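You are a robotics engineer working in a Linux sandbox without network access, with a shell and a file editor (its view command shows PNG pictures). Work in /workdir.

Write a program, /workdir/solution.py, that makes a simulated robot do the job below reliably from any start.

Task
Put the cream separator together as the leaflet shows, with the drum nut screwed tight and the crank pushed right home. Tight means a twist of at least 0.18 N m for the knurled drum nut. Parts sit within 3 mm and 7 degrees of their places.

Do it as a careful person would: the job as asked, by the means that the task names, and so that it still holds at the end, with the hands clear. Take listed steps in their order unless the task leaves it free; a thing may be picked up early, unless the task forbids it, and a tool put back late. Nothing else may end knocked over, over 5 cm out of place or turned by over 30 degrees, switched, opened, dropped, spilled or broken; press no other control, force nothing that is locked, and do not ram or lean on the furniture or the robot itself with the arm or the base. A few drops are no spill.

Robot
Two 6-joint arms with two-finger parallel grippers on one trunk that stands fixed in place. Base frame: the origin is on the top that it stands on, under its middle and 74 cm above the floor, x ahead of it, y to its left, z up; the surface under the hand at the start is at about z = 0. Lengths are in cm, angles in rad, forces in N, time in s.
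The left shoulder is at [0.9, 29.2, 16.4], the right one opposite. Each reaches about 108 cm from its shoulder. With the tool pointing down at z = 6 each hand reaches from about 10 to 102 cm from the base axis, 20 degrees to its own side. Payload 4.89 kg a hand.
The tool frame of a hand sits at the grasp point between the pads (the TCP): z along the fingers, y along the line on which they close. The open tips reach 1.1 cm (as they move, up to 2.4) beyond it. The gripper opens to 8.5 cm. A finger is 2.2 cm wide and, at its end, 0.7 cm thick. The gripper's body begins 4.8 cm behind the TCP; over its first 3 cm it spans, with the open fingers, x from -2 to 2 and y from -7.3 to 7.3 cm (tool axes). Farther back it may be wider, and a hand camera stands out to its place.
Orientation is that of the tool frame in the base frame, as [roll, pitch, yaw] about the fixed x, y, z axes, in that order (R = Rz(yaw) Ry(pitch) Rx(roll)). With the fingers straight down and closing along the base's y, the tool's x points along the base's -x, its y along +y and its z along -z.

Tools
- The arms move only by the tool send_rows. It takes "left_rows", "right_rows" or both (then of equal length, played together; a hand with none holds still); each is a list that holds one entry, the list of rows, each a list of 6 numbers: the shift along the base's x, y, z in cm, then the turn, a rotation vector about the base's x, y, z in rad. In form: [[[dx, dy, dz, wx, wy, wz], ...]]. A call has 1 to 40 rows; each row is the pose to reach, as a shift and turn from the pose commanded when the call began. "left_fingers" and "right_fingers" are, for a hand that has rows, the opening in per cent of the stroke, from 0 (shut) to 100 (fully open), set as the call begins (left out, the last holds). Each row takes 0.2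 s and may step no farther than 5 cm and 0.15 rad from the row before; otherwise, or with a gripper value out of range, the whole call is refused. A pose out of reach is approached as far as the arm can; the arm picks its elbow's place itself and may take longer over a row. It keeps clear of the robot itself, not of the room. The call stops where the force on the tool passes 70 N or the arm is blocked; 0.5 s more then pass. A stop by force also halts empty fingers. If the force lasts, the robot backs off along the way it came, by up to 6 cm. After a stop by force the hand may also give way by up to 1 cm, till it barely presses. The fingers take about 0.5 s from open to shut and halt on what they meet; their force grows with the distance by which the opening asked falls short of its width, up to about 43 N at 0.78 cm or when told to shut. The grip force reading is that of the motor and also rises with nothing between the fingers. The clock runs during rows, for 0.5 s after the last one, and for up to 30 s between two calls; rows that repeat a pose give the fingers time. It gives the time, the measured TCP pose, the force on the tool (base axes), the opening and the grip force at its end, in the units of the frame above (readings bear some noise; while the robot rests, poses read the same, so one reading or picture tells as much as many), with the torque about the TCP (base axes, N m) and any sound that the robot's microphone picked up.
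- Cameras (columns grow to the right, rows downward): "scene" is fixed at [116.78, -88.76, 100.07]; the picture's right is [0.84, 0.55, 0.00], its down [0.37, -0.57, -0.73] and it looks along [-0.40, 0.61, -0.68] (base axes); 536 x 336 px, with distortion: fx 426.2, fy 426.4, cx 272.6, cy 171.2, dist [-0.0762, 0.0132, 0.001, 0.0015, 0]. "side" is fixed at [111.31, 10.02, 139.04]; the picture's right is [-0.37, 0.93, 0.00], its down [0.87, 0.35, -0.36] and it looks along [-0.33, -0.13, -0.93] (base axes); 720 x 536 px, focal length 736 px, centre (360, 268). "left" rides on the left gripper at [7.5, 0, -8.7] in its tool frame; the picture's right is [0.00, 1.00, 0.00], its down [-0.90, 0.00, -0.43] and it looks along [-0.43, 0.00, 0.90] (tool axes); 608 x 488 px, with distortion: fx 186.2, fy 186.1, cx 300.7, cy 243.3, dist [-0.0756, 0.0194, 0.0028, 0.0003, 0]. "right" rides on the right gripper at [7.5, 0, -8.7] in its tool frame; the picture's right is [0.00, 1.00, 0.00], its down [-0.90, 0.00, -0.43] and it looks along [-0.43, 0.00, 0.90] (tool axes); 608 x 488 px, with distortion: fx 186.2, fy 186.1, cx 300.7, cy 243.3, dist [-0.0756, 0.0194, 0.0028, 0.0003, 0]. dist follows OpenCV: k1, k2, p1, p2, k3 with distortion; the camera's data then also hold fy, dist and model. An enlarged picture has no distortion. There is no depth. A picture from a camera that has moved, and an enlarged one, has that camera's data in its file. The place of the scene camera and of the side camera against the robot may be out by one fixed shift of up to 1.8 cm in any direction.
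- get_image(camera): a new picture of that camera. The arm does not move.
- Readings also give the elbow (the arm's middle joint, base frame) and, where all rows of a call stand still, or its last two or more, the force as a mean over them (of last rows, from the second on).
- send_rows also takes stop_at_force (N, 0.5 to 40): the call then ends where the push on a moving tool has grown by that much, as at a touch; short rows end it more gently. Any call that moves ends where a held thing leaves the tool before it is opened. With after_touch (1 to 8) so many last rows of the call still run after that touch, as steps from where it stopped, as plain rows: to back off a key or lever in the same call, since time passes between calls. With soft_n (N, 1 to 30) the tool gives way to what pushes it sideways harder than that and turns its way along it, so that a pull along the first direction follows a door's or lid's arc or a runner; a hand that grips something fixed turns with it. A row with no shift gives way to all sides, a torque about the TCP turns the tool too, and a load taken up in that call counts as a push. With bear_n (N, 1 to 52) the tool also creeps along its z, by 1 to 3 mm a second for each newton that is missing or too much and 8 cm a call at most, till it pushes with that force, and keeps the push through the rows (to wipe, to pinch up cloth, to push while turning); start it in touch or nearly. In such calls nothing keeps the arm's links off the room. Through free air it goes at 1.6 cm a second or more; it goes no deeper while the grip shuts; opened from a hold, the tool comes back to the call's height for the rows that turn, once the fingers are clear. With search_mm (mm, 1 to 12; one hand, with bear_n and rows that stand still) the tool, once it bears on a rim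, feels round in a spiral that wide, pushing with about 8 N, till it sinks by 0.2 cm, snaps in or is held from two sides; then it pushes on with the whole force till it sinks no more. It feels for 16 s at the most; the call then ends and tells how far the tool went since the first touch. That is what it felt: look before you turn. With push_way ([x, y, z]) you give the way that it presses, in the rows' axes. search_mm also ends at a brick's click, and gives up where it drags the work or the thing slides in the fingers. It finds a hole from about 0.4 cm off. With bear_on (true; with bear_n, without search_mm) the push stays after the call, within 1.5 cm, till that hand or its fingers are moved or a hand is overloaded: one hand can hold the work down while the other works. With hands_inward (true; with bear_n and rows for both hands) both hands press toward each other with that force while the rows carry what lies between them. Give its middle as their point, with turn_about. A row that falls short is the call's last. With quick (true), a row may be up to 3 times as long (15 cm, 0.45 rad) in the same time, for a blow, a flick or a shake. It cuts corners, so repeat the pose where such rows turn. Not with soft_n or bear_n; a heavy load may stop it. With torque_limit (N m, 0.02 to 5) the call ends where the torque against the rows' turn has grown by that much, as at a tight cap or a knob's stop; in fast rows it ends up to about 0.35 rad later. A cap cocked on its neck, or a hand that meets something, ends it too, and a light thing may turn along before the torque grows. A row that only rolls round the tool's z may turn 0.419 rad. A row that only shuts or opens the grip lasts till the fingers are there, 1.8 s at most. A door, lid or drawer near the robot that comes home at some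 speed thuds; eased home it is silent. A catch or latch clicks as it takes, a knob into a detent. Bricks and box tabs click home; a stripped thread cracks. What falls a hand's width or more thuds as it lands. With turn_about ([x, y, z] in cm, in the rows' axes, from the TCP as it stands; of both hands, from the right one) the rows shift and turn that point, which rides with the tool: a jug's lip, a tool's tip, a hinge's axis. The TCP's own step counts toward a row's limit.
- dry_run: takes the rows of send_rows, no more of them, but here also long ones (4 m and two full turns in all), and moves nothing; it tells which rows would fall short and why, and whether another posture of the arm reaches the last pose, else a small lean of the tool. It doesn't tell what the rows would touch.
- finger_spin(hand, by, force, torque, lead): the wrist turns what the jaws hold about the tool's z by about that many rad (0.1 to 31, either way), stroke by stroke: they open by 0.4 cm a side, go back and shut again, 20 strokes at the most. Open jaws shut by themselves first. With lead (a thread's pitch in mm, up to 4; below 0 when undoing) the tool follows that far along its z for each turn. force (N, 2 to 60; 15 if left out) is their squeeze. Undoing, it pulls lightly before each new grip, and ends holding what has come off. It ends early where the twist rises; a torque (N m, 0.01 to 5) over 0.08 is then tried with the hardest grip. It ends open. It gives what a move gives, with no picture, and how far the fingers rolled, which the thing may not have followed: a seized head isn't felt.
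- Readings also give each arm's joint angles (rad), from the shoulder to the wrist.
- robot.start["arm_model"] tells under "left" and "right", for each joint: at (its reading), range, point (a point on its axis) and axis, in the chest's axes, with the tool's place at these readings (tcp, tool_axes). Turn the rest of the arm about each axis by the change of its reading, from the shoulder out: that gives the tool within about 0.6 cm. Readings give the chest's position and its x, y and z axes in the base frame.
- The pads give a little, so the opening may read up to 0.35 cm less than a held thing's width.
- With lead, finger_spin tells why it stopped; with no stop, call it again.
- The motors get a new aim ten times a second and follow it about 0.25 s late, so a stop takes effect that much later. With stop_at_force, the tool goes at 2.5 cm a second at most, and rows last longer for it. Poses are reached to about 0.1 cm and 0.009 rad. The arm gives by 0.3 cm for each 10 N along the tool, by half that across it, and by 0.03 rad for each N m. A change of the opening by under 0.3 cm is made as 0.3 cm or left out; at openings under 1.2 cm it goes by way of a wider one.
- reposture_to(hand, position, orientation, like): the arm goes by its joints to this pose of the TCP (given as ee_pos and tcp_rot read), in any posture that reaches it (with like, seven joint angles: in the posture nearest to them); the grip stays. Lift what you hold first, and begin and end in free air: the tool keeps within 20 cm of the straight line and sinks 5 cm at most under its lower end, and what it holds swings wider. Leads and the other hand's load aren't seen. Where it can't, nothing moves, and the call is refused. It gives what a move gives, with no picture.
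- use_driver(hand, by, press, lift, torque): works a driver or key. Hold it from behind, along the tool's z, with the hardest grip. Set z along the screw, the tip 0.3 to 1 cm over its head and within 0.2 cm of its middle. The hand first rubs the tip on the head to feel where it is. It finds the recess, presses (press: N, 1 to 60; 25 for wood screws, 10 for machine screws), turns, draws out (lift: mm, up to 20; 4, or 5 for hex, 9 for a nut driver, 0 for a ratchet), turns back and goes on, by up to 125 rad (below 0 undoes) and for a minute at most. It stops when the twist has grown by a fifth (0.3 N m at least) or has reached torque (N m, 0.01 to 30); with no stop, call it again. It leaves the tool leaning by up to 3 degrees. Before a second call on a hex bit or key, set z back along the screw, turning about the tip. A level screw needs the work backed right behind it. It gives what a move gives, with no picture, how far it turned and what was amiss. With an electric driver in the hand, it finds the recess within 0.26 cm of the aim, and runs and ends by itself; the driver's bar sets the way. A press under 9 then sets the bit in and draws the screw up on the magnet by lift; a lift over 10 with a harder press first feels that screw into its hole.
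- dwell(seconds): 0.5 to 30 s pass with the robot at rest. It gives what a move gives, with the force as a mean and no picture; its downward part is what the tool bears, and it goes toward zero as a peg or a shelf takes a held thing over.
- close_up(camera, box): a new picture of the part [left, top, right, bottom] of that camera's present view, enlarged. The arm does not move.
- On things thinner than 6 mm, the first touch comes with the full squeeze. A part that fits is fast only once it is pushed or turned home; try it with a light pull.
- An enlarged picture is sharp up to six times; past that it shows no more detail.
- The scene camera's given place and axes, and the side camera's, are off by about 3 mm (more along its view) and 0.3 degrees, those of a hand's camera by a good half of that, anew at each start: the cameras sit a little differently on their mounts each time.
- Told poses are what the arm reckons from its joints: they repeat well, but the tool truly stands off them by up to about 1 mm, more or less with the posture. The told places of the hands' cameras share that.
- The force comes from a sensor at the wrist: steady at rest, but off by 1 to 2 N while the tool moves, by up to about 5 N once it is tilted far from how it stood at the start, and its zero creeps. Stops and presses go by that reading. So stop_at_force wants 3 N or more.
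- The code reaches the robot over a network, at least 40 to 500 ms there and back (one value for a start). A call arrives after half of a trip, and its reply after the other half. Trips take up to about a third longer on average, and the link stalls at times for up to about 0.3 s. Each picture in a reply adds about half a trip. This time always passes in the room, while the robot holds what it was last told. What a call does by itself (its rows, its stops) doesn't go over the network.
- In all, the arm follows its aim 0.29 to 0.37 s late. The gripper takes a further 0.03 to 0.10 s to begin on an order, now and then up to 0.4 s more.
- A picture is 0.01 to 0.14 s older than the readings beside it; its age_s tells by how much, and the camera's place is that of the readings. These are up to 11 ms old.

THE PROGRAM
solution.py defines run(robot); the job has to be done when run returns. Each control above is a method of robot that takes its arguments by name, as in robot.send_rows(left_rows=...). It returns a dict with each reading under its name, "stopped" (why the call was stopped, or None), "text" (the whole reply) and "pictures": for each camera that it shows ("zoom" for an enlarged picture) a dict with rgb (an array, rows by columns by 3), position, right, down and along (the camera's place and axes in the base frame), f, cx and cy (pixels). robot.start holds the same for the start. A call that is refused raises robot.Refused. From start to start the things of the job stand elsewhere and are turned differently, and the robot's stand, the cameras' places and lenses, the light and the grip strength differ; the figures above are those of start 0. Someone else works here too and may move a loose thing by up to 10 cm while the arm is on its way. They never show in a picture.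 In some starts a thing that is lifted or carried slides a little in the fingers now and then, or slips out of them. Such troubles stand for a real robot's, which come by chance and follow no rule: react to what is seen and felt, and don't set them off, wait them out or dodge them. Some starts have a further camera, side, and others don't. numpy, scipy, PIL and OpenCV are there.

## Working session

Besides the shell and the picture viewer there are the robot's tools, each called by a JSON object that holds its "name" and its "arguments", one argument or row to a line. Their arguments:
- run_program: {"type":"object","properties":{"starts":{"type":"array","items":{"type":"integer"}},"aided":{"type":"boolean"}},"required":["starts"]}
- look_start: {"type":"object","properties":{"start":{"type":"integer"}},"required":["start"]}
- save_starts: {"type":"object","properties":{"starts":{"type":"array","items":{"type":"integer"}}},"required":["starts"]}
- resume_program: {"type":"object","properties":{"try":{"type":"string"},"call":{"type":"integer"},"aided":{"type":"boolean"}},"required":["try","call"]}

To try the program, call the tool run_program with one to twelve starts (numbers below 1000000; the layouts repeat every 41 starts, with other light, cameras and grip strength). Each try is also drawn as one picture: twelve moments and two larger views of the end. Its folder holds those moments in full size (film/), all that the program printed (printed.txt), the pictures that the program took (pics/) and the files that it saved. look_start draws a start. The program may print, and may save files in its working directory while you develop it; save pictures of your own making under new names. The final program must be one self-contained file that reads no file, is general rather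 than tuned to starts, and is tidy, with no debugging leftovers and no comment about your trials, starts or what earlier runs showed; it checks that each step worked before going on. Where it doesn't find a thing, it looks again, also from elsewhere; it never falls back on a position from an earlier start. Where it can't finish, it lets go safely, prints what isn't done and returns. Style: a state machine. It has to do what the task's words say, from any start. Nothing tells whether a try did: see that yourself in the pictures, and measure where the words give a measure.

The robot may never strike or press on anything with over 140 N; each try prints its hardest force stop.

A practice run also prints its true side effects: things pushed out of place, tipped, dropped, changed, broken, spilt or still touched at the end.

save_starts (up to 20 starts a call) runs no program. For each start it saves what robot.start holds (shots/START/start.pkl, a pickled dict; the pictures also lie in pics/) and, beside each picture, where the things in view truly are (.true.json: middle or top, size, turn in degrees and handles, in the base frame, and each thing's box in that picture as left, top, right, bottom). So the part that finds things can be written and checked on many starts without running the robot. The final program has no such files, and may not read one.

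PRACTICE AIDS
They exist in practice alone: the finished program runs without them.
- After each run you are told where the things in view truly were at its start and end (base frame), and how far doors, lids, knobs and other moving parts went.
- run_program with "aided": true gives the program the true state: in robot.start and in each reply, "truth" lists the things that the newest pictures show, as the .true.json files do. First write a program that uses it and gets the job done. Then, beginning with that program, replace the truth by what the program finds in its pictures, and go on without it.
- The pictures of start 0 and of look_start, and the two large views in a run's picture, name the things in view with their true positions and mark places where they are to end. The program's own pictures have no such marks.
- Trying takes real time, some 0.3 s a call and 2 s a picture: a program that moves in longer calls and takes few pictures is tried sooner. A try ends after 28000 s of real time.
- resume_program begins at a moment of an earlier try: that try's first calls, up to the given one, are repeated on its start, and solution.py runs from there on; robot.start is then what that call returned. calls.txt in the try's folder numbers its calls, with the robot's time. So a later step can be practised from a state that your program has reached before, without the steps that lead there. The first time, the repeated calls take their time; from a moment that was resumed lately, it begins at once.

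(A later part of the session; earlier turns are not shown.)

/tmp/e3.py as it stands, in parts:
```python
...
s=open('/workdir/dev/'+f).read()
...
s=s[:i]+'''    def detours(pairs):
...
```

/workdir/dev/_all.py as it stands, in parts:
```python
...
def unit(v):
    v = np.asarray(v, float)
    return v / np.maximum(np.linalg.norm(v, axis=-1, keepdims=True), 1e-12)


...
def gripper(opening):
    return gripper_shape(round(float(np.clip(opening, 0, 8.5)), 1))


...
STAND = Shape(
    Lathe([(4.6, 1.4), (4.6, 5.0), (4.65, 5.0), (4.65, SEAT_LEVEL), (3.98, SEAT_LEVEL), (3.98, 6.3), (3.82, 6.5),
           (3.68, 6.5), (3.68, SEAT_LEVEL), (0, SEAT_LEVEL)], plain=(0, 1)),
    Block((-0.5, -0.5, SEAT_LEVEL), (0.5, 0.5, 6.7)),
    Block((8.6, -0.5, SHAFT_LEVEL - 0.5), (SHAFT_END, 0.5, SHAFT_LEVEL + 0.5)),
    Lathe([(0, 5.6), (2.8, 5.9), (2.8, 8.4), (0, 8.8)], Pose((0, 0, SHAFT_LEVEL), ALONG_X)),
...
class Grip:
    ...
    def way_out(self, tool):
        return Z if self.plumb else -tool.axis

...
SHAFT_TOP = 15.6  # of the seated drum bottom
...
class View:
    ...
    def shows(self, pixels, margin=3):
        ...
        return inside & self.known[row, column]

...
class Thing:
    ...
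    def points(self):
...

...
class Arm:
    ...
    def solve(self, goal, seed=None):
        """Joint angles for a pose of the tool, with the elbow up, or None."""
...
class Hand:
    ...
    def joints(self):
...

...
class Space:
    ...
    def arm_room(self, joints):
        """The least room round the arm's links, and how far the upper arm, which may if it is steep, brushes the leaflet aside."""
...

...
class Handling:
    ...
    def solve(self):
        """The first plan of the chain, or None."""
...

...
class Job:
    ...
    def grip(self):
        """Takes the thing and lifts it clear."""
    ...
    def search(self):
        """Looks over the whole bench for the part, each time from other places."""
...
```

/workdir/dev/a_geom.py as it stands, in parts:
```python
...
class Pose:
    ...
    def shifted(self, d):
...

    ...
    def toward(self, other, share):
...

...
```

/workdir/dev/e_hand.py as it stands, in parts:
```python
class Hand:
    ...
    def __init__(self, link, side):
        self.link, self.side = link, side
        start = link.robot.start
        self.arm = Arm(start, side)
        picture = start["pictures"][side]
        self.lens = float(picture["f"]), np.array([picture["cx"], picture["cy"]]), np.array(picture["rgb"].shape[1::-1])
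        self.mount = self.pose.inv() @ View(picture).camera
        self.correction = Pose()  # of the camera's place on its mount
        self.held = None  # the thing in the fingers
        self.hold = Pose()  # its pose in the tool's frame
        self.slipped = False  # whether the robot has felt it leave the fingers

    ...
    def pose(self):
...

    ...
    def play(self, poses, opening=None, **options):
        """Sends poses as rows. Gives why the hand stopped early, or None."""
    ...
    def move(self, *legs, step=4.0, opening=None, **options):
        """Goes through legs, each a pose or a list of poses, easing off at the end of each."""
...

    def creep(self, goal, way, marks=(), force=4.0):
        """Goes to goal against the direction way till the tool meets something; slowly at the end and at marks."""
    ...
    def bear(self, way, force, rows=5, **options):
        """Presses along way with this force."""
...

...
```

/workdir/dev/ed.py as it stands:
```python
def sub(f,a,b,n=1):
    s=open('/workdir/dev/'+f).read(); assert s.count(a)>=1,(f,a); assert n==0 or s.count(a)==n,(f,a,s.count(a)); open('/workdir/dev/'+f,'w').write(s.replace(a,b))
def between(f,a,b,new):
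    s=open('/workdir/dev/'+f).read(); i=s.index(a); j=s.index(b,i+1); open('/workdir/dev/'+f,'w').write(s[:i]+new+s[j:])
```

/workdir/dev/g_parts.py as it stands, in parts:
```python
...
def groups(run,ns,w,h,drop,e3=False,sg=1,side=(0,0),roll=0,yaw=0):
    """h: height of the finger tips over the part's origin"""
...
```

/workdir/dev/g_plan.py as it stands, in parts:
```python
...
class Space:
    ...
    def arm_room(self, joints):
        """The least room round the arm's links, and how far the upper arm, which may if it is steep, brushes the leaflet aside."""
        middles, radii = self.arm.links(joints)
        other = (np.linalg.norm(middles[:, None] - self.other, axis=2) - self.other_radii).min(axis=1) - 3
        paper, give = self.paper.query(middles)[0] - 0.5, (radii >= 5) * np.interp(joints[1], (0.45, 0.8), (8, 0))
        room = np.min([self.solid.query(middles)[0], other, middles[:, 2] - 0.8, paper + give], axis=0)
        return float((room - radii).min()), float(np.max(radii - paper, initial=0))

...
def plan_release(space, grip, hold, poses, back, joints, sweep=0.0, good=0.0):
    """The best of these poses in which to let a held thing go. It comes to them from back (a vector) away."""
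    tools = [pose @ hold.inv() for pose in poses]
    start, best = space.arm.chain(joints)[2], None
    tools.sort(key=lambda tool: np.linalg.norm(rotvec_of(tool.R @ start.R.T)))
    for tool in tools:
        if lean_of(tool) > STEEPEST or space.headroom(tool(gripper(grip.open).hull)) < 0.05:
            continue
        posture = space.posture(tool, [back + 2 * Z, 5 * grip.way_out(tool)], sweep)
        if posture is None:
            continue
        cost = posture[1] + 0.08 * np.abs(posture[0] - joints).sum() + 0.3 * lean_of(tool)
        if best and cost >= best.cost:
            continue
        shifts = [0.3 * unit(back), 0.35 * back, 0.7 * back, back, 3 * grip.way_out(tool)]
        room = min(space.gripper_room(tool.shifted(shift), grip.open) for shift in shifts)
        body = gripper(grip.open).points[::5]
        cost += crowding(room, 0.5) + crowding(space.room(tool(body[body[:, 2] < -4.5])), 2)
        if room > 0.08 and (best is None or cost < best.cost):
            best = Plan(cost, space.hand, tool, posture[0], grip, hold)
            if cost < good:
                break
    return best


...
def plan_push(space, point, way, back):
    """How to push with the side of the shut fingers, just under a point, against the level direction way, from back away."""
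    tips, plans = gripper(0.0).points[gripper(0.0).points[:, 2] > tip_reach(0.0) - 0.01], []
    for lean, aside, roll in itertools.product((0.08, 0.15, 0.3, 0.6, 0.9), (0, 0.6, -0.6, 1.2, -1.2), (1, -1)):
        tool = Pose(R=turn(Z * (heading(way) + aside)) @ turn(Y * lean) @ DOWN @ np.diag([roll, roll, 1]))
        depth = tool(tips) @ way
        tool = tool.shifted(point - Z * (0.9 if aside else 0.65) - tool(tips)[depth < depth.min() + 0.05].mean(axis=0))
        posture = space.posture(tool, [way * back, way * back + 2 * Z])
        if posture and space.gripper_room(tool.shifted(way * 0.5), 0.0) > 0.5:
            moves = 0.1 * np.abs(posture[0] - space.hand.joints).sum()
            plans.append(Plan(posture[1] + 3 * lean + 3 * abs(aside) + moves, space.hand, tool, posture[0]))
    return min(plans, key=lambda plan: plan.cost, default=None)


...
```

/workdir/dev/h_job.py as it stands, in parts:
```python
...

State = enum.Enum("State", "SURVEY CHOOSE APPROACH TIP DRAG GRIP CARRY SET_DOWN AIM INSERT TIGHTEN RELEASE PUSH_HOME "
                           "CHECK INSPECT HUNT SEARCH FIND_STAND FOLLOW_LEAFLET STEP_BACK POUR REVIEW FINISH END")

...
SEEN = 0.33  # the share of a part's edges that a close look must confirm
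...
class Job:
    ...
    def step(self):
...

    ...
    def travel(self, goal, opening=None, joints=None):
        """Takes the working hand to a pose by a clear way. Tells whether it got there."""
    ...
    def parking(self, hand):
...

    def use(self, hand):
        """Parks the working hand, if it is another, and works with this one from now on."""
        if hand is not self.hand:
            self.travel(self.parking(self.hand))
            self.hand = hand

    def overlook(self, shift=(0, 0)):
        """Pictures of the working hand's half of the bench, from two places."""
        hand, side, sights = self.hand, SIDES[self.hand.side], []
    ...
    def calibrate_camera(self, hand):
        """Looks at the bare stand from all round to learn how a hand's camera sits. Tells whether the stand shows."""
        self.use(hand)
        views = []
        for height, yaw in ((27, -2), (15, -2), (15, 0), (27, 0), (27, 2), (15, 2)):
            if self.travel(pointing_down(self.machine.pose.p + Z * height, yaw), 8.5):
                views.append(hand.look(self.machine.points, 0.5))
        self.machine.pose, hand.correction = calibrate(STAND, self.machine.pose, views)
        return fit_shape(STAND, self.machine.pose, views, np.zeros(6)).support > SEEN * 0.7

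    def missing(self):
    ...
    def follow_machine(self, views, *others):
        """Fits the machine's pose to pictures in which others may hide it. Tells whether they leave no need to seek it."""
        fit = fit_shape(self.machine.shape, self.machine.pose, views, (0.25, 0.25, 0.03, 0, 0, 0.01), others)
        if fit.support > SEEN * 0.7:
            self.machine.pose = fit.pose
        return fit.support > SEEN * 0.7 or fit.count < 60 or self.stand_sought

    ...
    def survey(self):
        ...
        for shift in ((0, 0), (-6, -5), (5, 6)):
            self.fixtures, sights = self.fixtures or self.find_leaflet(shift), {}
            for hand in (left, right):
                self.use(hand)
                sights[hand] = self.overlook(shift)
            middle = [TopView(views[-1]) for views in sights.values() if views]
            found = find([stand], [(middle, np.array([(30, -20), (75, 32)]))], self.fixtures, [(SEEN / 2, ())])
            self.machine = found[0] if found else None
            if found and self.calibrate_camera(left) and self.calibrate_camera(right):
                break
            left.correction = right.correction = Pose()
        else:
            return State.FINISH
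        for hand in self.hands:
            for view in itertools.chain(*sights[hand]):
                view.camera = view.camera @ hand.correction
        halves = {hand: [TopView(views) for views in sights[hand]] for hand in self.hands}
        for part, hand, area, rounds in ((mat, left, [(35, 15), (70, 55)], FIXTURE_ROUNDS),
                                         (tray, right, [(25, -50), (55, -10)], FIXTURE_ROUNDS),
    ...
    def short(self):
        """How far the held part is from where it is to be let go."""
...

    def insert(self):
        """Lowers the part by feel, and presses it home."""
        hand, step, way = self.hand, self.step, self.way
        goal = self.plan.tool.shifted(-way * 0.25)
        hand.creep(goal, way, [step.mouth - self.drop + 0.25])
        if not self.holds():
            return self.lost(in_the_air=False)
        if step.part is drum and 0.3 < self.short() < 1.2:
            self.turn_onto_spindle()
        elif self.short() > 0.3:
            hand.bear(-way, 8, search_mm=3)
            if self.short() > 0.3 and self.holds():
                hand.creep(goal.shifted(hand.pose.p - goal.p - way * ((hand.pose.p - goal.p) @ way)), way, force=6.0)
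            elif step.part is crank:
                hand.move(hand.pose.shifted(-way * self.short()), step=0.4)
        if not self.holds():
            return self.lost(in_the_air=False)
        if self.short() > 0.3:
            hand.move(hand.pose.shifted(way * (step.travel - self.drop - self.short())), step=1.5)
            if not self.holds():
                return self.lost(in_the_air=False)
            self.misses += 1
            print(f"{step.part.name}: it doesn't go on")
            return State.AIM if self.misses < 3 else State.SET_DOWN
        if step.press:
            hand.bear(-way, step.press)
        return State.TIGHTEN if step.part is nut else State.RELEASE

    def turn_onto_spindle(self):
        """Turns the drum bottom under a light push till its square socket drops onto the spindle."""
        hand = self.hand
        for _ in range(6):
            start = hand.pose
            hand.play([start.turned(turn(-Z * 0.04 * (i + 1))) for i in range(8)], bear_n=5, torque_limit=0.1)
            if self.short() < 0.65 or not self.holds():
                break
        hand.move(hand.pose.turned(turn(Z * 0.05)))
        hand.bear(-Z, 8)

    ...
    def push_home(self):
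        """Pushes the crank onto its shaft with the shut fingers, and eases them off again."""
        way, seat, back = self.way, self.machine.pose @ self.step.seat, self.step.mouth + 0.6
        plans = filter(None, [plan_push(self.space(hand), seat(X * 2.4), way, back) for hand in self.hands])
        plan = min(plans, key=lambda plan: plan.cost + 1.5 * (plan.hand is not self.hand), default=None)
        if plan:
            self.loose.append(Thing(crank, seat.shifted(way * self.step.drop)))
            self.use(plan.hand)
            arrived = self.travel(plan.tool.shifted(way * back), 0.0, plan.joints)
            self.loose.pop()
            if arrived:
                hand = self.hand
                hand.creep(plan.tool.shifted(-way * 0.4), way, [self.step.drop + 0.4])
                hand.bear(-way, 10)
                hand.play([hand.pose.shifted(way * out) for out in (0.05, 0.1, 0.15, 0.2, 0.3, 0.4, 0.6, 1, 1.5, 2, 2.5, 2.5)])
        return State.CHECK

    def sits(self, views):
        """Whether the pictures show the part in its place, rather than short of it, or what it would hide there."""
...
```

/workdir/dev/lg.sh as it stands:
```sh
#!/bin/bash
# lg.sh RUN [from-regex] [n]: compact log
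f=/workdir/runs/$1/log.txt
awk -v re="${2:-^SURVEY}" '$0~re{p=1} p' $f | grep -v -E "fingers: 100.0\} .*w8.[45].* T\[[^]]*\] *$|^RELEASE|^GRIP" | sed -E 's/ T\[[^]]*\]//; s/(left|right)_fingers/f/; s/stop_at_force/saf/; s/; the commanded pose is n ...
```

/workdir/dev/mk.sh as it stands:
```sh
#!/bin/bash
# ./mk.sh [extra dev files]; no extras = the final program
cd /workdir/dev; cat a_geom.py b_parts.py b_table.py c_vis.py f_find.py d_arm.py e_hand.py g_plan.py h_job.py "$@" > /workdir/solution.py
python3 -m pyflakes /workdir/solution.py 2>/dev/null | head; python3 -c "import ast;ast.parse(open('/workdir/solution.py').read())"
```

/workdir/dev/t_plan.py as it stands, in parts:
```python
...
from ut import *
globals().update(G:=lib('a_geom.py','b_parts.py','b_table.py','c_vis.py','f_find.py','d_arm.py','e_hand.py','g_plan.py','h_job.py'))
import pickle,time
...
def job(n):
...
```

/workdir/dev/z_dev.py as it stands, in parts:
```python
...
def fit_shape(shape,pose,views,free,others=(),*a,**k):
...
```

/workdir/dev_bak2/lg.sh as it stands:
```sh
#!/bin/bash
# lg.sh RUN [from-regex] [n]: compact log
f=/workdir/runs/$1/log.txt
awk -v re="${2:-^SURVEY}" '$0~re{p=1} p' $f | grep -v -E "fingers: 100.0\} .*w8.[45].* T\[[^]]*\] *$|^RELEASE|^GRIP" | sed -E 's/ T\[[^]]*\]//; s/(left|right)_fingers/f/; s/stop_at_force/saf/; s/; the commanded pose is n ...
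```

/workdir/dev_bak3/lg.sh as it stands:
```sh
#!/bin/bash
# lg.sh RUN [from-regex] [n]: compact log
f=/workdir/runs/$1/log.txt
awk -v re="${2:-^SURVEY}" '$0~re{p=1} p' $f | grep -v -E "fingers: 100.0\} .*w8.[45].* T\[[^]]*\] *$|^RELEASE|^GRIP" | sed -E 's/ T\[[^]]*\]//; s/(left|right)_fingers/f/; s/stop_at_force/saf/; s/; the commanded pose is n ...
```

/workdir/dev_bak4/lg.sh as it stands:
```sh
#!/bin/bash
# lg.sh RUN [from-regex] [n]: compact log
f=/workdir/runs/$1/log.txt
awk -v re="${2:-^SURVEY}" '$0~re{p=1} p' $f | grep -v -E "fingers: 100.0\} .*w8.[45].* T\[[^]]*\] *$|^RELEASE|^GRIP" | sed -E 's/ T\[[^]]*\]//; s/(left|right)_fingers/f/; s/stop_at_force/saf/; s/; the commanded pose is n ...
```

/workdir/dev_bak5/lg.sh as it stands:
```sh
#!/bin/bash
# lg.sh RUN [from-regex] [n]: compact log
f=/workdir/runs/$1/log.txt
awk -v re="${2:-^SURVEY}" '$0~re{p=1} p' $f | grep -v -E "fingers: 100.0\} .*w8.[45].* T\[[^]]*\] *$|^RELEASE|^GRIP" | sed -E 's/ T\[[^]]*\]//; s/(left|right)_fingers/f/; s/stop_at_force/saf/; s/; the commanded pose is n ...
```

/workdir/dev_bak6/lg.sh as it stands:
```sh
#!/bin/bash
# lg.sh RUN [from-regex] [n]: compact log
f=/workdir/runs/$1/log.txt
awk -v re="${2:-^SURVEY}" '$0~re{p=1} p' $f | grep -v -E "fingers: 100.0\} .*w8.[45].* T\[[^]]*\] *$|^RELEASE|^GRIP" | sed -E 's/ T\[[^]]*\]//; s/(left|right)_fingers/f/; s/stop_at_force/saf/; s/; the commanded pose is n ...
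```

View /tmp/a.png

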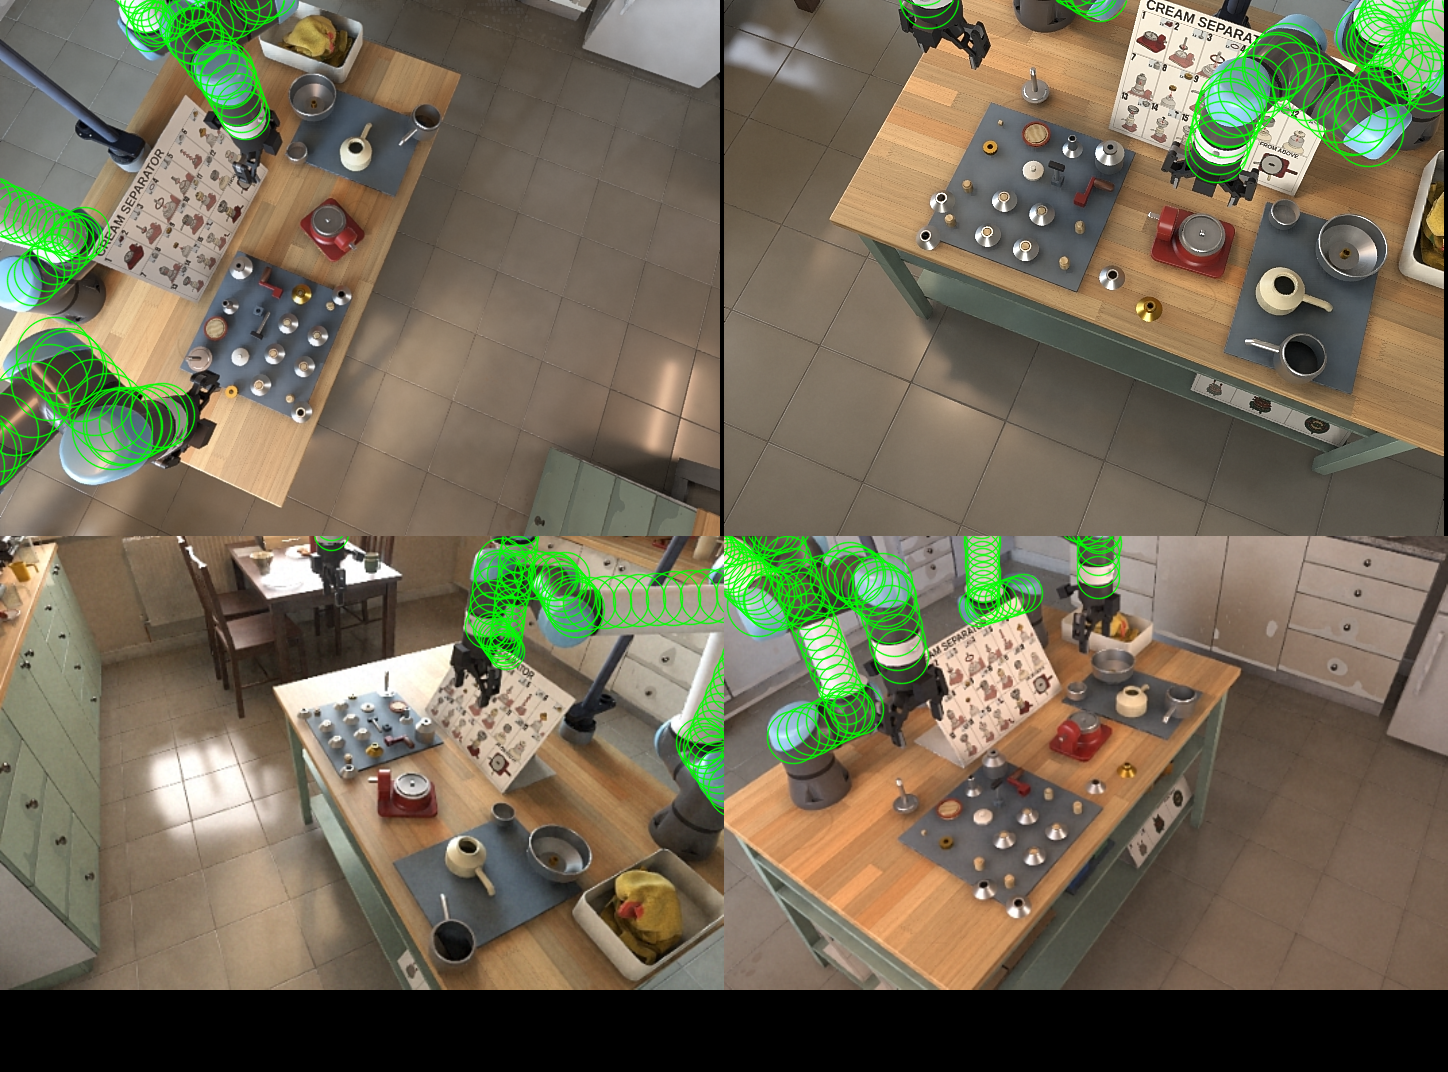

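```bash
cd /workdir/dev; W=170 ./lg.sh 044_start45 "^CHOOSE steel" 400 | grep -v -E "^ plan|onlook" | awk '/^CHOOSE crank/{exit} 1' | grep -E "^(AIM|INSERT|CHECK|INSPECT)|fit machine|saf.*load|bear|^[a-z]|fit (float|stopper|tank|steel|cream)" | awk '/fit machine.*d\[0.0,0.0,0.0\]/{next} 1' | awk '{k=$1 $2 $3} k==p&&$1=="fit"&&$2!="machine"{next} {p=k} 1'| head -90; W=200 ./lg.sh 044_start63 "c17[0-9] " 24
```

```text
 fit steel spout s0.62 n513 d[-0.1,-0.07,-0.07] -> [68.77,35.02,0.98] y-89 t0.2  #220
AIM steel spout left t=1515 c471
 fit machine s0.53 n446 d[0.08,0.07,-0.01] -> [51.68,2.05,0.03] y27 t0.0  #224
 fit steel spout s0.48 n807 d[0.0,0.01,-0.01] -> [51.62,2.0,16.94] y-139 t0.2  #225
INSERT steel spout left t=1515 c474
 c475  {saf: 4.0} -> [51.62,2.02,12.3] w8.00 F[-0.1,-1.9,-2.9] load [51.63,2.0,5.94] y-138 t0.4 
 c476  {bear_n: 8.0} -> [51.62,2.02,12.28] w8.00 F[-2.5,-0.2,6.7] load [51.64,1.99,5.92] y-138 t0.4 
CHECK steel spout left t=1532 c478
 fit machine s0.54 n483 d[-0.01,0.01,-0.01] -> [51.68,2.06,0.03] y27 t0.0  #232
 fit steel spout s0.51 n771 d[0.0,-0.04,-0.14] -> [51.68,2.03,5.78] y-138 t0.4  #233
 fit cream spout s0.72 n508 d[0.08,-0.02,-0.01] -> [59.35,24.12,1.06] y90 t0.1  #238
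AIM cream spout left t=1571 c491
 fit machine s0.29 n519 d[0.01,-0.02,0.01] -> [51.69,2.05,0.03] y27 t0.0  #242
 fit cream spout s0.55 n700 d[0.26,0.32,-0.0] -> [51.97,2.35,16.96] y-54 t0.2  #243
INSERT cream spout left t=1571 c494
 c495  {saf: 4.0} -> [51.53,1.71,18.09] w4.87 F[0.3,-1.2,-2.2] load [51.72,2.01,10.98] y-53 t0.0 
 c496  {bear_n: 8.0} -> [51.53,1.71,18.08] w4.87 F[-1.3,0.2,6.7] load [51.72,2.01,10.97] y-53 t0.0 
CHECK cream spout left t=1585 c498
 fit machine s0.45 n499 d[-0.05,-0.04,-0.03] -> [51.64,2.01,0.0] y28 t0.0  #244
 fit cream spout s0.64 n766 d[0.06,-0.0,0.01] -> [51.71,2.01,11.02] y-52 t0.2  #245
 fit float chamber s0.60 n288 d[-0.03,-0.08,0.01] -> [39.03,23.09,0.56] y6 t15.9  #250
AIM float chamber left t=1616 c510
 fit machine s0.58 n308 d[-0.01,-0.04,0.02] -> [51.63,1.97,0.02] y28 t0.0  #253
 fit float chamber s0.57 n447 d[-0.03,0.08,-0.0] -> [51.65,2.1,18.27] y-15 t0.1  #254
INSERT float chamber left t=1616 c513
 c514  {saf: 4.0} -> [51.92,1.75,19.45] w5.75 F[-0.3,-1.5,-0.6] load [51.68,1.94,16.13] y-15 t0.1 
 c515  {bear_n: 8.0} -> [51.92,1.75,19.44] w5.75 F[-1.7,-0.5,6.8] load [51.67,1.94,16.12] y-15 t0.0 
CHECK float chamber left t=1628 c517
 fit machine s0.46 n253 d[0.08,0.02,0.01] -> [51.71,2.0,0.03] y28 t0.0  #255
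 fit float chamber s0.57 n522 d[-0.03,-0.06,0.05] -> [51.68,1.94,16.18] y28 t0.1  #256
 fit float s0.61 n267 d[-0.16,0.09,-0.0] -> [51.63,-34.14,0.85] y-1 t0.4 err [-0.07,-0.05,0.05] t0 #261
 fit float s0.60 n267 d[-0.01,-0.01,0.01] -> [51.63,-34.13,0.81] y-1 t0.0 err [-0.06,-0.03,0.01] t0 #262
AIM float right t=1662 c528
 fit machine s0.40 n653 d[-0.14,-0.1,0.07] -> [51.57,1.9,0.1] y28 t0.0  #263
 fit float s0.50 n301 d[-0.09,-0.09,0.11] -> [51.6,1.91,20.74] y28 t0.9 err [-0.01,0.02,0.14] t0 #264
INSERT float right t=1662 c531
 c532  {saf: 4.0} -> [51.71,1.9,20.66] w1.20 F[-0.6,-0.3,0.3] load [51.63,1.87,17.23] y28 t0.3 
CHECK float right t=1673 c534
 fit machine s0.45 n508 d[0.02,-0.03,-0.04] -> [51.59,1.87,0.06] y28 t0.0  #265
 fit float s0.49 n318 d[0.06,0.01,-0.0] -> [51.65,1.87,17.16] y28 t0.3 err [-0.05,-0.02,0.06] t0 #266
 fit float s0.39 n317 d[-0.04,0.07,-0.8] -> [51.55,1.94,17.37] y28 t1.2 err [-0.14,0.02,0.27] t0 #268
 fit tank s0.47 n311 d[-0.04,-0.28,-0.25] -> [47.3,34.5,0.6] y-1 t0.3  #271
 fit tank s0.36 n311 d[0.02,0.03,-0.06] -> [47.24,34.52,0.74] y-1 t0.0  #272
 fit tank s0.42 n633 d[-0.1,0.01,0.12] -> [47.2,34.51,0.72] y-1 t0.7  #273
tank: the fingers missed it
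 fit tank s0.03 n310 d[0.07,0.29,-0.01] -> [47.27,34.81,0.83] y-1 t2.1  #275
tank: it isn't where it was
 fit tank s0.47 n1022 d[-0.05,0.02,0.16] -> [50.13,26.08,0.66] y-3 t1.4  #276
 fit tank s0.41 n1020 d[0.0,0.0,0.0] -> [50.13,26.08,0.66] y-3 t1.4  #277
 fit tank s0.57 n311 d[0.06,-0.13,-0.33] -> [50.19,25.95,0.55] y-3 t0.2  #278
 fit tank s0.35 n311 d[-0.01,0.01,-0.05] -> [50.15,26.04,0.75] y-3 t0.0  #279
 fit tank s0.49 n625 d[-0.02,0.09,0.11] -> [50.18,26.04,0.66] y-3 t0.9  #280
AIM tank left t=1794 c570
 fit machine s0.42 n28 d[0.11,0.26,0.0] -> [51.7,2.13,0.07] y28 t0.0  #282
 fit tank s0.41 n404 d[0.1,0.07,-0.12] -> [51.7,1.92,20.85] y-17 t0.3  #283
 fit tank s0.25 n430 d[0.17,-0.08,-0.14] -> [51.6,2.09,20.84] y-19 t6.6  #285
 fit tank s0.36 n403 d[-0.01,0.24,-0.17] -> [51.76,1.78,20.85] y-17 t4.4  #286
 fit tank s0.41 n408 d[0.1,0.04,1.04] -> [51.71,1.88,20.81] y-17 t0.2  #287
 fit tank s0.11 n385 d[-0.01,0.01,0.1] -> [51.16,2.69,20.61] y-14 t23.1  #288
 fit tank s0.36 n403 d[-0.26,0.72,0.24] -> [51.78,1.75,20.83] y-18 t4.6  #289
INSERT tank left t=1794 c573
 c574  {saf: 4.0} -> [51.59,2.18,23.09] w1.81 F[0.6,-1.8,-4.2] load [51.73,2.17,19.28] y-17 t0.3 
 c575  {bear_n: 8.0,search_mm: 3.0} -> [51.87,2.05,22.4] w1.81 F[-0.3,-1.4,3.9] load [52.02,2.02,18.59] y-18 t0.4 the left tool went since the first touch: [0.26,-0.07,-0
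 c576  {bear_n: 8.0} -> [51.84,2.02,22.39] w1.81 F[0.0,1.6,6.5] load [52.0,1.99,18.58] y-17 t0.5 
CHECK tank left t=1826 c578
 fit machine s0.70 n59 d[-0.01,0.01,-0.0] -> [51.69,2.14,0.07] y27 t0.0  #290
 fit tank s0.34 n551 d[0.15,0.0,0.11] -> [51.84,2.14,18.77] y27 t1.0  #291
 fit stopper s0.56 n167 d[-0.31,-0.09,-0.41] -> [72.8,-20.87,1.07] y179 t93.1 err [0.06,-0.23,-0.53] t89 #296
 fit stopper s0.57 n155 d[-0.01,-0.02,-0.04] -> [72.79,-20.89,1.03] y179 t93.3 err [0.06,-0.25,-0.59] t89 #297
stopper: no way to take it
 fit stopper s0.67 n109 d[-0.05,-0.09,-0.96] -> [72.74,-20.98,0.07] y179 t80.3 err [-0.01,-0.38,-0.69] t89 #299
 fit stopper s0.45 n222 d[-0.06,0.35,0.24] -> [72.68,-20.63,0.31] y178 t80.3 err [-0.01,-0.04,-0.45] t89 #300
 fit stopper s0.43 n229 d[-0.05,0.33,0.29] -> [72.7,-20.64,0.36] y178 t80.7 err [-0.0,-0.05,-0.43] t89 #301
AIM stopper right t=1899 c594
 fit machine s0.51 n160 d[0.23,-0.27,-0.04] -> [51.92,1.87,0.03] y27 t0.0  #302
 fit stopper s0.36 n228 d[-0.1,0.01,-0.18] -> [51.65,2.18,22.59] y28 t2.1 err [0.28,-0.55,-0.16] t9 #303
 fit stopper s0.40 n227 d[-0.23,0.37,-0.31] -> [52.17,1.32,22.61] y28 t6.5 err [0.51,-0.94,-0.16] t9 #305
 fit stopper s0.43 n229 d[0.06,-0.31,-0.24] -> [51.16,3.08,22.65] y26 t10.5 err [0.06,-0.14,-0.16] t9 #306
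 fit stopper s0.33 n230 d[-0.35,0.43,-0.09] -> [51.41,2.59,21.48] y28 t5.0 err [0.14,-0.31,-1.28] t9 #307
 fit stopper s0.36 n183 d[0.15,-0.36,-0.09] -> [53.28,-0.78,22.69] y28 t26.3 err [1.09,-1.92,-0.44] t9 #308
 fit stopper s0.33 n193 d[0.1,-0.21,-0.2] -> [50.48,4.56,22.54] y28 t18.7 err [-0.4,0.88,-0.41] t9 #309
AIM stopper right t=1904 c598
 fit machine s0.63 n116 d[0.02,-0.03,-0.0] -> [51.94,1.84,0.03] y27 t0.0  #310
 fit stopper s0.48 n232 d[0.04,-0.11,0.09] -> [51.91,1.76,22.83] y28 t0.8 err [0.09,-0.19,-0.02] t2 #311
 fit stopper s0.44 n247 d[-0.2,0.22,0.09] -> [51.67,2.1,22.23] y27 t7.1 err [0.16,-0.27,-0.65] t2 #312
 fit stopper s0.39 n232 d[-0.13,0.14,-0.07] -> [52.41,0.77,22.86] y28 t10.0 err [0.33,-0.65,-0.05] t2 #313
 fit stopper s0.36 n240 d[0.26,-0.38,0.01] -> [51.46,2.75,22.84] y26 t8.4 err [-0.11,0.25,-0.05] t2 #314
 fit stopper s0.38 n233 d[-0.22,0.29,0.18] -> [51.66,2.16,21.72] y27 t2.6 err [-0.02,0.04,-1.14] t2 #315
 fit stopper s0.35 n226 d[-0.25,0.53,-0.03] -> [53.05,-0.23,22.82] y28 t18.5 err [0.68,-1.18,-0.22] t2 #316
 fit stopper s0.28 n196 d[0.12,-0.13,-0.46] -> [50.56,4.41,22.2] y27 t20.8 err [-0.58,1.26,-0.9] t2 #317
 c174  {saf: 4.0} -> [50.94,5.72,13.07] w2.57 F[0.6,-0.7,1.5] load [50.93,5.79,9.7] y39 t0.2 
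 c175  {f: 42.35} -> [50.94,5.72,13.07] w3.60 F[0.6,-0.8,1.2] load [50.93,5.79,9.7] y39 t0.2 
CHECK cone disc right t=433 c176
 fit machine s0.44 n743 d[0.04,-0.01,0.02] -> [50.94,5.81,0.08] y174 t0.0  #69
 onlook 1 [0.28,1.14,-0.98] s0.47 n778 cpu0.2
 fit cone disc s0.56 n328 d[0.02,-0.05,-0.02] -> [50.96,5.76,9.66] y174 t0.0 err [-0.04,-0.04,0.06] t0 #70
 fit cone disc s0.56 n328 d[0.02,-0.05,-0.51] -> [50.96,5.76,9.66] y174 t0.0 err [-0.04,-0.04,0.07] t0 #71
 fit cone disc s0.56 n330 d[-0.03,-0.06,-0.91] -> [50.91,5.74,9.76] y174 t0.3 err [-0.08,-0.05,0.17] t0 #72
 fit machine s0.53 n1823 d[0.0,0.0,0.0] -> [50.94,5.81,0.08] y174 t0.0  #73
 fit machine s0.58 n1514 d[0.0,0.0,0.0] -> [50.94,5.81,0.08] y174 t0.0  #74
CHOOSE cone disc right t=433 c178
 plan right cost 1.15 lean 12 [63.14,-7.13,3.8] j [0.4,0.7,1.5,2.1,1.8,-1.1] cpu 0.7
APPROACH cone disc right t=433 c178
 c179  {f: 42.35} -> [63.21,-6.25,7.72] w3.60 F[0.6,-1.1,0.4]  
 fit cone disc s0.68 n305 d[0.11,0.12,0.03] -> [63.23,-7.7,0.57] y0 t11.9 err [0.03,-0.03,0.06] t12 #75
 fit cone disc s0.67 n609 d[0.01,0.0,-0.03] -> [63.24,-7.7,0.54] y0 t11.8 err [0.04,-0.03,0.02] t12 #76
 fit cone disc s0.67 n609 d[0.01,0.0,-0.03] -> [63.24,-7.7,0.54] y0 t11.8 err [0.04,-0.03,0.02] t12 #77
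 plan right cost 1.20 lean 12 [63.24,-7.02,3.79] j [0.4,0.7,1.5,2.1,1.8,-1.1] cpu 1.3
 c183  {f: 42.35} -> [63.23,-6.65,5.3] w3.60 F[0.8,-1.1,0.3]  
 c184  {saf: 4.0} -> [63.26,-7.0,3.88] w3.60 F[1.4,-0.9,-0.2]  
 c185  {f: 25.88} -> [63.33,-6.91,4.31] w2.73 F[-2.7,0.1,14.8]  stopped in row 1 (right hand): the force on the tool passed its limit at 70 N (the readings are from after the stop)
CARRY cone disc right t=455 c186
 plan right cost 0.06 lean 0 [51.03,5.83,14.03] j [0.6,0.5,1.5,2.0,1.6,-1.3] cpu 0.6
AIM cone disc right t=462 c188
```

```bash
cd /workdir/dev; cat > t_bias.py <<'E'
import re,glob,numpy as np
for f in sorted(glob.glob('/workdir/runs/04[24]_start*/log.txt')):
    cal=[];fits={'left':[],'right':[]};hand=None;st=None;part=None;few=[]
    for l in open(f):
        m=re.match(r'([A-Z_]+) (.*) ?(left|right) t=',l)
        if m: st,part,hand=m.groups()
        m=re.search(r'fit (stand|machine) s([\d.]+) n(\d+) d\[(.*?)\] -> \[(.*?)\]',l)
        if m:
            p=np.array(eval(m[5])); n=int(m[3]); d=np.array(eval(m[4]))
            if st=='SURVEY' and m[1]=='stand': cal.append(p)
            elif st=='AIM' and n>300 and d.any() and 'crank' not in part: fits[hand].append(p)
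            elif st=='AIM' and n<=300: few.append((part[:5],hand[0],n,p))
    if len(cal)>=2 and fits['left'] and fits['right']:
        L,R=np.median(fits['left'],0),np.median(fits['right'],0)
        print(f[14:25],'cal L-R',(cal[-2]-cal[-1]).round(2),'aim L-R',(L-R).round(2),'sdL',np.std(fits['left'],0).round(2)[:2],'sdR',np.std(fits['right'],0).round(2)[:2],' '.join('%s%s n%d %s'%(a,h,n,(p-(L if h=='l' else R)).round(2)[:2]) for a,h,n,p in few if a[:3] in('tan','sto','cra'))[:170])
E
python3 t_bias.py; grep -c "search_mm" /workdir/runs/04[24]_start*/log.txt; for f in /workdir/runs/04[24]_start*/log.txt; do awk '/^INSERT/{p=$2" "$3} /search_mm/{match($0,/first touch: \[[^]]*\]/); printf "%s %s; ", p, substr($0,RSTART+13,RLENGTH-13)}' $f; echo; done
```

```text
044_start43 cal L-R [-0.16  0.02 -0.01] aim L-R [-0.15  0.06  0.  ] sdL [0.02 0.06] sdR [0.02 0.02] tank l n152 [-0.03  0.  ] stoppr n204 [-0.02  0.33]
044_start45 cal L-R [0.07 0.1  0.  ] aim L-R [0.05 0.05 0.02] sdL [0.03 0.05] sdR [0.03 0.03] tank l n28 [0.01 0.08] stoppr n160 [ 0.28 -0.13] stoppr n116 [ 0.3  -0.16]
044_start47 cal L-R [-0.1   0.01  0.  ] aim L-R [-0.14 -0.01 -0.01] sdL [0.02 0.07] sdR [0.04 0.03] tank r n150 [ 0.01 -0.01]
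044_start49 cal L-R [-0.04 -0.18  0.  ] aim L-R [-0.01 -0.17  0.02] sdL [0.03 0.04] sdR [0.01 0.02] tank l n203 [-0.01 -0.05] crankr n186 [0.03 0.04]
044_start52 cal L-R [-0.08 -0.29  0.01] aim L-R [-0.04 -0.3   0.07] sdL [0.07 0.11] sdR [0.02 0.02] tank l n205 [-0.03 -0.01] crankr n129 [ 0.02 -0.09]
044_start54 cal L-R [0.04 0.22 0.  ] aim L-R [0.01 0.17 0.07] sdL [0.04 0.04] sdR [0.03 0.02] tank l n0 [-0.02 -0.01]
044_start55 cal L-R [-0.3  -0.11  0.  ] aim L-R [-0.27 -0.1   0.05] sdL [0.06 0.08] sdR [0.03 0.02] tank l n199 [-0.04  0.02]
044_start56 cal L-R [ 0.28 -0.02 -0.01] aim L-R [ 0.27 -0.01  0.01] sdL [0.02 0.01] sdR [0.03 0.02] tank r n174 [ 0.02 -0.03]
044_start60 cal L-R [-0.13  0.09  0.  ] aim L-R [-0.11  0.08 -0.  ] sdL [0.03 0.03] sdR [0.05 0.03] tank l n263 [-0.02  0.02]
044_start63 cal L-R [-0.05 -0.13  0.  ] aim L-R [ 0.02 -0.13  0.01] sdL [0.03 0.09] sdR [0.02 0.02] tank l n214 [-0.07  0.02]
/workdir/runs/042_start42/log.txt:2
/workdir/runs/042_start46/log.txt:0
/workdir/runs/042_start50/log.txt:1
/workdir/runs/042_start51/log.txt:0
/workdir/runs/042_start53/log.txt:1
/workdir/runs/042_start54/log.txt:0
/workdir/runs/042_start56/log.txt:0
/workdir/runs/042_start57/log.txt:0
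/workdir/runs/042_start58/log.txt:0
/workdir/runs/042_start59/log.txt:1
/workdir/runs/044_start43/log.txt:0
/workdir/runs/044_start45/log.txt:1
/workdir/runs/044_start47/log.txt:0
/workdir/runs/044_start49/log.txt:0
/workdir/runs/044_start52/log.txt:0
/workdir/runs/044_start54/log.txt:1
/workdir/runs/044_start55/log.txt:0
/workdir/runs/044_start56/log.txt:0
/workdir/runs/044_start60/log.txt:1
/workdir/runs/044_start63/log.txt:1
tank right [0.24, -0.11, -0.07]; crank right [-0.07, 0.01, -0.07]; 

crank left [-0.3, -0.35, -0.21]; 

crank right [-0.02, -2.1, 0.0]; 




crank right [0.06, 0.11, -0.03]; 

tank left [0.26, -0.07, -0.03]; 



crank left [-0.19, -0.05, 0.0]; 


crank left [-1.09, 0.0, 0.06]; 
crank right [-0.04, -0.06, 0.04]; 
```

```bash
cd /workdir; cp -r dev dev_bak7; cd dev; cat > e24.py <<'E'
from ed import *
H,G,E='h_job.py','g_plan.py','e_hand.py'
# more room round the arm's coarse links
sub(G,'''        room = np.min([self.solid.query(middles)[0], other, middles[:, 2] - 0.8, paper + give], axis=0)
''','''        housings = np.interp(np.linalg.norm(middles - middles[-1], axis=1), (8, 14), (0, 2))  # stand out behind the hand
        room = np.min([self.solid.query(middles)[0] - housings, other, middles[:, 2] - 0.8, paper + give], axis=0)
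''')
sub(G,'''[way * back, way * back + 2 * Z])''','''[way * back, way * 0.5 + 3 * Z])''')
# each hand's own view of the machine
sub(E,'''        self.held = None  # the thing in the fingers
''','''        self.bias = np.zeros(3)  # by how much this arm reckons things to lie off from where the right one does
        self.held = None  # the thing in the fingers
''')
sub(H,'''            self.travel(self.parking(self.hand))
            self.hand = hand
''','''            self.travel(self.parking(self.hand))
            if self.machine:
                self.machine.pose = self.machine.pose.shifted(hand.bias - self.hand.bias)
            self.hand = hand
''')
sub(H,'''to learn how a hand's camera sits. Tells whether the stand shows."""''','''to learn how a hand's camera sits. Gives its pose, if it shows."""''')
sub(H,'''        return fit_shape(STAND, self.machine.pose, views, np.zeros(6)).support > SEEN * 0.7
''','''        return fit_shape(STAND, self.machine.pose, views, np.zeros(6)).support > SEEN * 0.7 and self.machine.pose
''')
sub(H,'''            if found and self.calibrate_camera(left) and self.calibrate_camera(right):
                break
''','''            by_left = found and self.calibrate_camera(left)
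            if by_left and self.calibrate_camera(right):
                left.bias = by_left.p - self.machine.pose.p
                break
''')
sub(H,'''            self.machine.pose = fit.pose
        return fit.support > SEEN * 0.7 or fit.count < 60''','''            self.machine.pose = self.machine.pose.toward(fit.pose, min(fit.count / 150, 1) ** 2)
        return fit.support > SEEN * 0.7 or fit.count < 60''')
# insertion
sub(H,'''            elif step.part is crank:
                hand.move(hand.pose.shifted(-way * self.short()), step=0.4)
''','''            elif step.seat.p[2] > SHAFT_TOP:  # feeling round drags the loose parts under it aside
                hand.move(hand.pose.shifted(0.7 * (goal.p - hand.pose.p) * [1, 1, 0]), step=0.3)
''')
sub(H,'''        if step.press:
            hand.bear(-way, step.press)
        return State.TIGHTEN if step.part is nut else State.RELEASE
''','''        if step.press:
            hand.bear(-way, step.press)
        return {nut: State.TIGHTEN, crank: State.SLIDE_ON}.get(step.part, State.RELEASE)

    def slide_on(self):
        """Slides the crank on as far as leaves room to open the fingers, so that it doesn't sag off its shaft."""
        hand, way, space, load = self.hand, self.way, self.space(), self.plan.tool @ self.hand.hold
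        for more in (1.1, 0.8, 0.4, 0):
            plan = plan_release(space, self.plan.grip, hand.hold, [load.shifted(-way * more)], way * 0.5, hand.joints)
            if plan and plan.cost < self.plan.cost + 1:
                break
        hand.move(hand.pose.shifted(-way * (self.short() + more)), step=0.3, stop_at_force=6.0)
        return State.RELEASE
''')
sub(H,'''AIM INSERT TIGHTEN RELEASE PUSH_HOME "
                           "CHECK''','''AIM INSERT TIGHTEN SLIDE_ON RELEASE "
                           "PUSH_HOME CHECK''')
sub(H,'''with the shut fingers, and eases them off again."""''','''with the shut fingers, and takes them off upward, so that it doesn't follow."""''')
sub(H,'''                hand.creep(plan.tool.shifted(-way * 0.4), way, [self.step.drop + 0.4])
                hand.bear(-way, 10)
                hand.play([hand.pose.shifted(way * out) for out in (0.05, 0.1, 0.15, 0.2, 0.3, 0.4, 0.6, 1, 1.5, 2, 2.5, 2.5)])
''','''                hand.creep(plan.tool.shifted(-way * 0.4), way, (0.8, 1.6))
                hand.bear(-way, 10, rows=15)
                free = hand.pose.shifted(way * 0.3)
                hand.move(free, free.shifted(way * 0.2 + Z * 2.5), free.shifted(way * 2.5 + Z * 2.5), step=0.4)
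''')
E
python3 e24.py && ./mk.sh z_dev.py && grep -n "def toward" -A6 a_geom.py; grep -n "__bool__\|__len__\|__eq__\|__hash__" *.py | head; (time K=16 python3 t_plan.py 0 3 7 12 13 20 21 25) 2>&1 | tail
```

```text
79:    def toward(self, other, share):
80-        return Pose(self.p + share * (other.p - self.p), turn(share * rotvec_of(other.R @ self.R.T)) @ self.R)
81-
82-    @property
83-    def axis(self):
84-        return self.R[:, 2]
85-
7 52s stopper:r5.0/47>45(5s) crank:r20.2/1>DOWN0/t90@46,-8 crank:r12.5/45>DOWN48/t73@46,-8 crank:l3.8/13>60
12 71s tank:r2.7/15>15(6s) stopper:r4.3/58>30(5s) crank:r20.7/2>DOWN0/t90@34,-11 crank:r12.6/45>DOWN48/t73@43,-29 crank:r3.9/53>20
13 51s tank:r1.8/15>15 crank:r19.1/1>DOWN0/t90@35,-9 crank:r11.7/45>DOWN48/t73@43,-30 crank:l2.7/43>30
20 47s stopper:l2.5/39>45(4s) crank:r21.6/15>DOWN15/t90@47,30 crank:l10.4/45>DOWN48/t73@47,30 crank:l2.1/23>50
21 63s crank:r20.9/1>DOWN0/t90@45,-24 crank:r11.3/45>DOWN48/t73@48,19 crank:l3.0/23>50
25 74s tank:r1.9/15>15(3s) stopper:r11.6/10>DOWN5/t90@43,-28 stopper:r2.4/45>45(3s) crank:r19.6/0>DOWN0/t90@36,-9 crank:r12.3/45>DOWN48/t73@43,-28 crank:r4.0/43>30(3s)

real	3m27.887s
user	6m15.781s
sys	0m0.361s
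```

```bash
cd /workdir/dev; (time python3 t_plan.py 3 28 31 34 ) 2>&1 | tail -8
```

```text
28 48s drum bo:l8.9/6>DOWN45/t0@23,-36 drum bo:l0.3/0>0 seal:r4.7/45>45(4s) cone di:r1.9/0>0 cone di:r1.7/0>0 float:r1.8/0>0 stopper:r3.5/21>65(7s) crank:r11.4/1>DOWN0/t90@34,-15 crank:l4.1/25>65
3 63s seal:r4.0/45>45(4s) cone di:r2.7/0>0(26s) cone di:r1.7/0>0 float:l1.8/0>0 crank:r12.3/3>DOWN0/t90@36,-13 crank:l4.8/35>55
31 55s drum bo:r8.3/5>DOWN45/t0@34,-28 drum bo:r0.5/0>0 seal:r4.1/45>45(4s) cone di:r2.0/0>0(4s) cone di:r1.7/0>0 cone di:l1.9/12>0 cone di:r1.9/12>0 stopper:r14.4/23>DOWN20/t90@52,-26 stopper:r2.3/45>45 crank:r13.9/1>DOWN0/t90@45,-4 crank:l6.5/35>55NOROUTE
34 45s seal:r4.0/45>45(4s) cone di:r1.9/0>0 cone di:r1.7/0>0 stopper:l12.5/4>DOWN5/t90@52,-31 stopper:r2.9/35>55(4s) crank:r4.0/35>55

real	1m48.643s
user	3m28.836s
sys	0m0.315s
```

```bash
cd /workdir/dev; cat > t_nr.py <<'E'
from t_plan import *
import t_plan
_pr=plan_route
def pr(space,goal,opening,joints=None):
    r=_pr(space,goal,opening,joints)
    if r is None:
        h=space.hand; j=h.arm.solve(goal,joints)
        print('NOROUTE',h.side,'held',bool(h.held),h.pose.p.round(1),h.joints.round(1),np.round(space.arm_room(h.joints),1),'->',goal.p.round(1),None if j is None else (j.round(1),np.round(space.arm_room(j),1)))
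        for rise in (0,2,4.5,8,12,17):
            for P,s in ((h.pose,h.joints),(goal,j)):
                s2=h.arm.solve(P.shifted(Z*rise),s); print('   rise',rise,None if s2 is None else np.round(space.arm_room(s2),1),round(space.room(P.shifted(Z*rise)(gripper(3.).points[::7])),1),end='')
            print()
    return r
t_plan.plan_route=pr
job(31)
E
K=0 python3 t_nr.py
```

```text
NOROUTE left held True [43.9 -5.   6.4] [0.8 0.7 1.4 1.6 2.  2.5] [8.7 0. ] -> [74.5 17.   5.8] (array([-0.1,  0.7,  1.6,  2.1,  0.6,  1.4]), array([-0.1,  1.5]))
   rise 0 [8.7 0. ] 3.0   rise 0 [-0.1  1.5] 1.4
   rise 2 [9.5 0. ] 3.0   rise 2 [1.1 1. ] 0.6
   rise 4.5 [9.6 0. ] 3.0   rise 4.5 [2.6 0.4] 1.2
   rise 8 [9.6 0. ] 3.0   rise 8 [4.4 0. ] 3.0
   rise 12 [9.6 0. ] 3.0   rise 12 [6.3 0. ] 3.0
   rise 17 [9.6 0. ] 3.0   rise 17 [8.3 0. ] 3.0
31 55s drum bo:r8.3/5>DOWN45/t0@34,-28 drum bo:r0.5/0>0 seal:r4.1/45>45(4s) cone di:r2.0/0>0(4s) cone di:r1.7/0>0 cone di:l1.9/12>0 cone di:r1.9/12>0 stopper:r14.4/23>DOWN20/t90@52,-26 stopper:r2.3/45>45 crank:r13.9/1>DOWN0/t90@45,-4 crank:l6.5/35>55NOROUTE
```

```bash
cd /workdir/dev; python3 - <<'E'
from ed import *
sub('g_plan.py','[back + 2 * Z, 5 * grip.way_out(tool)]','[back + unit(back), 5 * grip.way_out(tool)]')
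E
./mk.sh z_dev.py; (time K=19 python3 t_plan.py 31 0 38 20 13 12) 2>&1 | tail -10
```

```text
0 3s crank:r6.9/34>55
31 27s crank:r21.1/1>DOWN0/t90@45,-4 crank:r13.8/60>DOWN34/t73@45,-4 crank:l5.2/63>10
38 38s crank:r18.9/1>DOWN0/t90@46,-13 crank:r12.6/45>DOWN48/t73@46,-13 crank:l4.0/13>60
20 40s crank:r21.2/15>DOWN15/t90@47,30 crank:l10.4/45>DOWN48/t73@47,30 crank:l2.1/23>50
13 61s crank:r18.6/1>DOWN0/t90@35,-9 crank:r11.3/30>DOWN61/t73@43,-30 crank:r2.3/53>20(3s)
12 63s crank:r20.9/2>DOWN0/t90@34,-11 crank:r12.8/45>DOWN48/t73@43,-29 crank:r4.1/53>20

real	2m10.025s
user	3m50.076s
sys	0m0.370s
```

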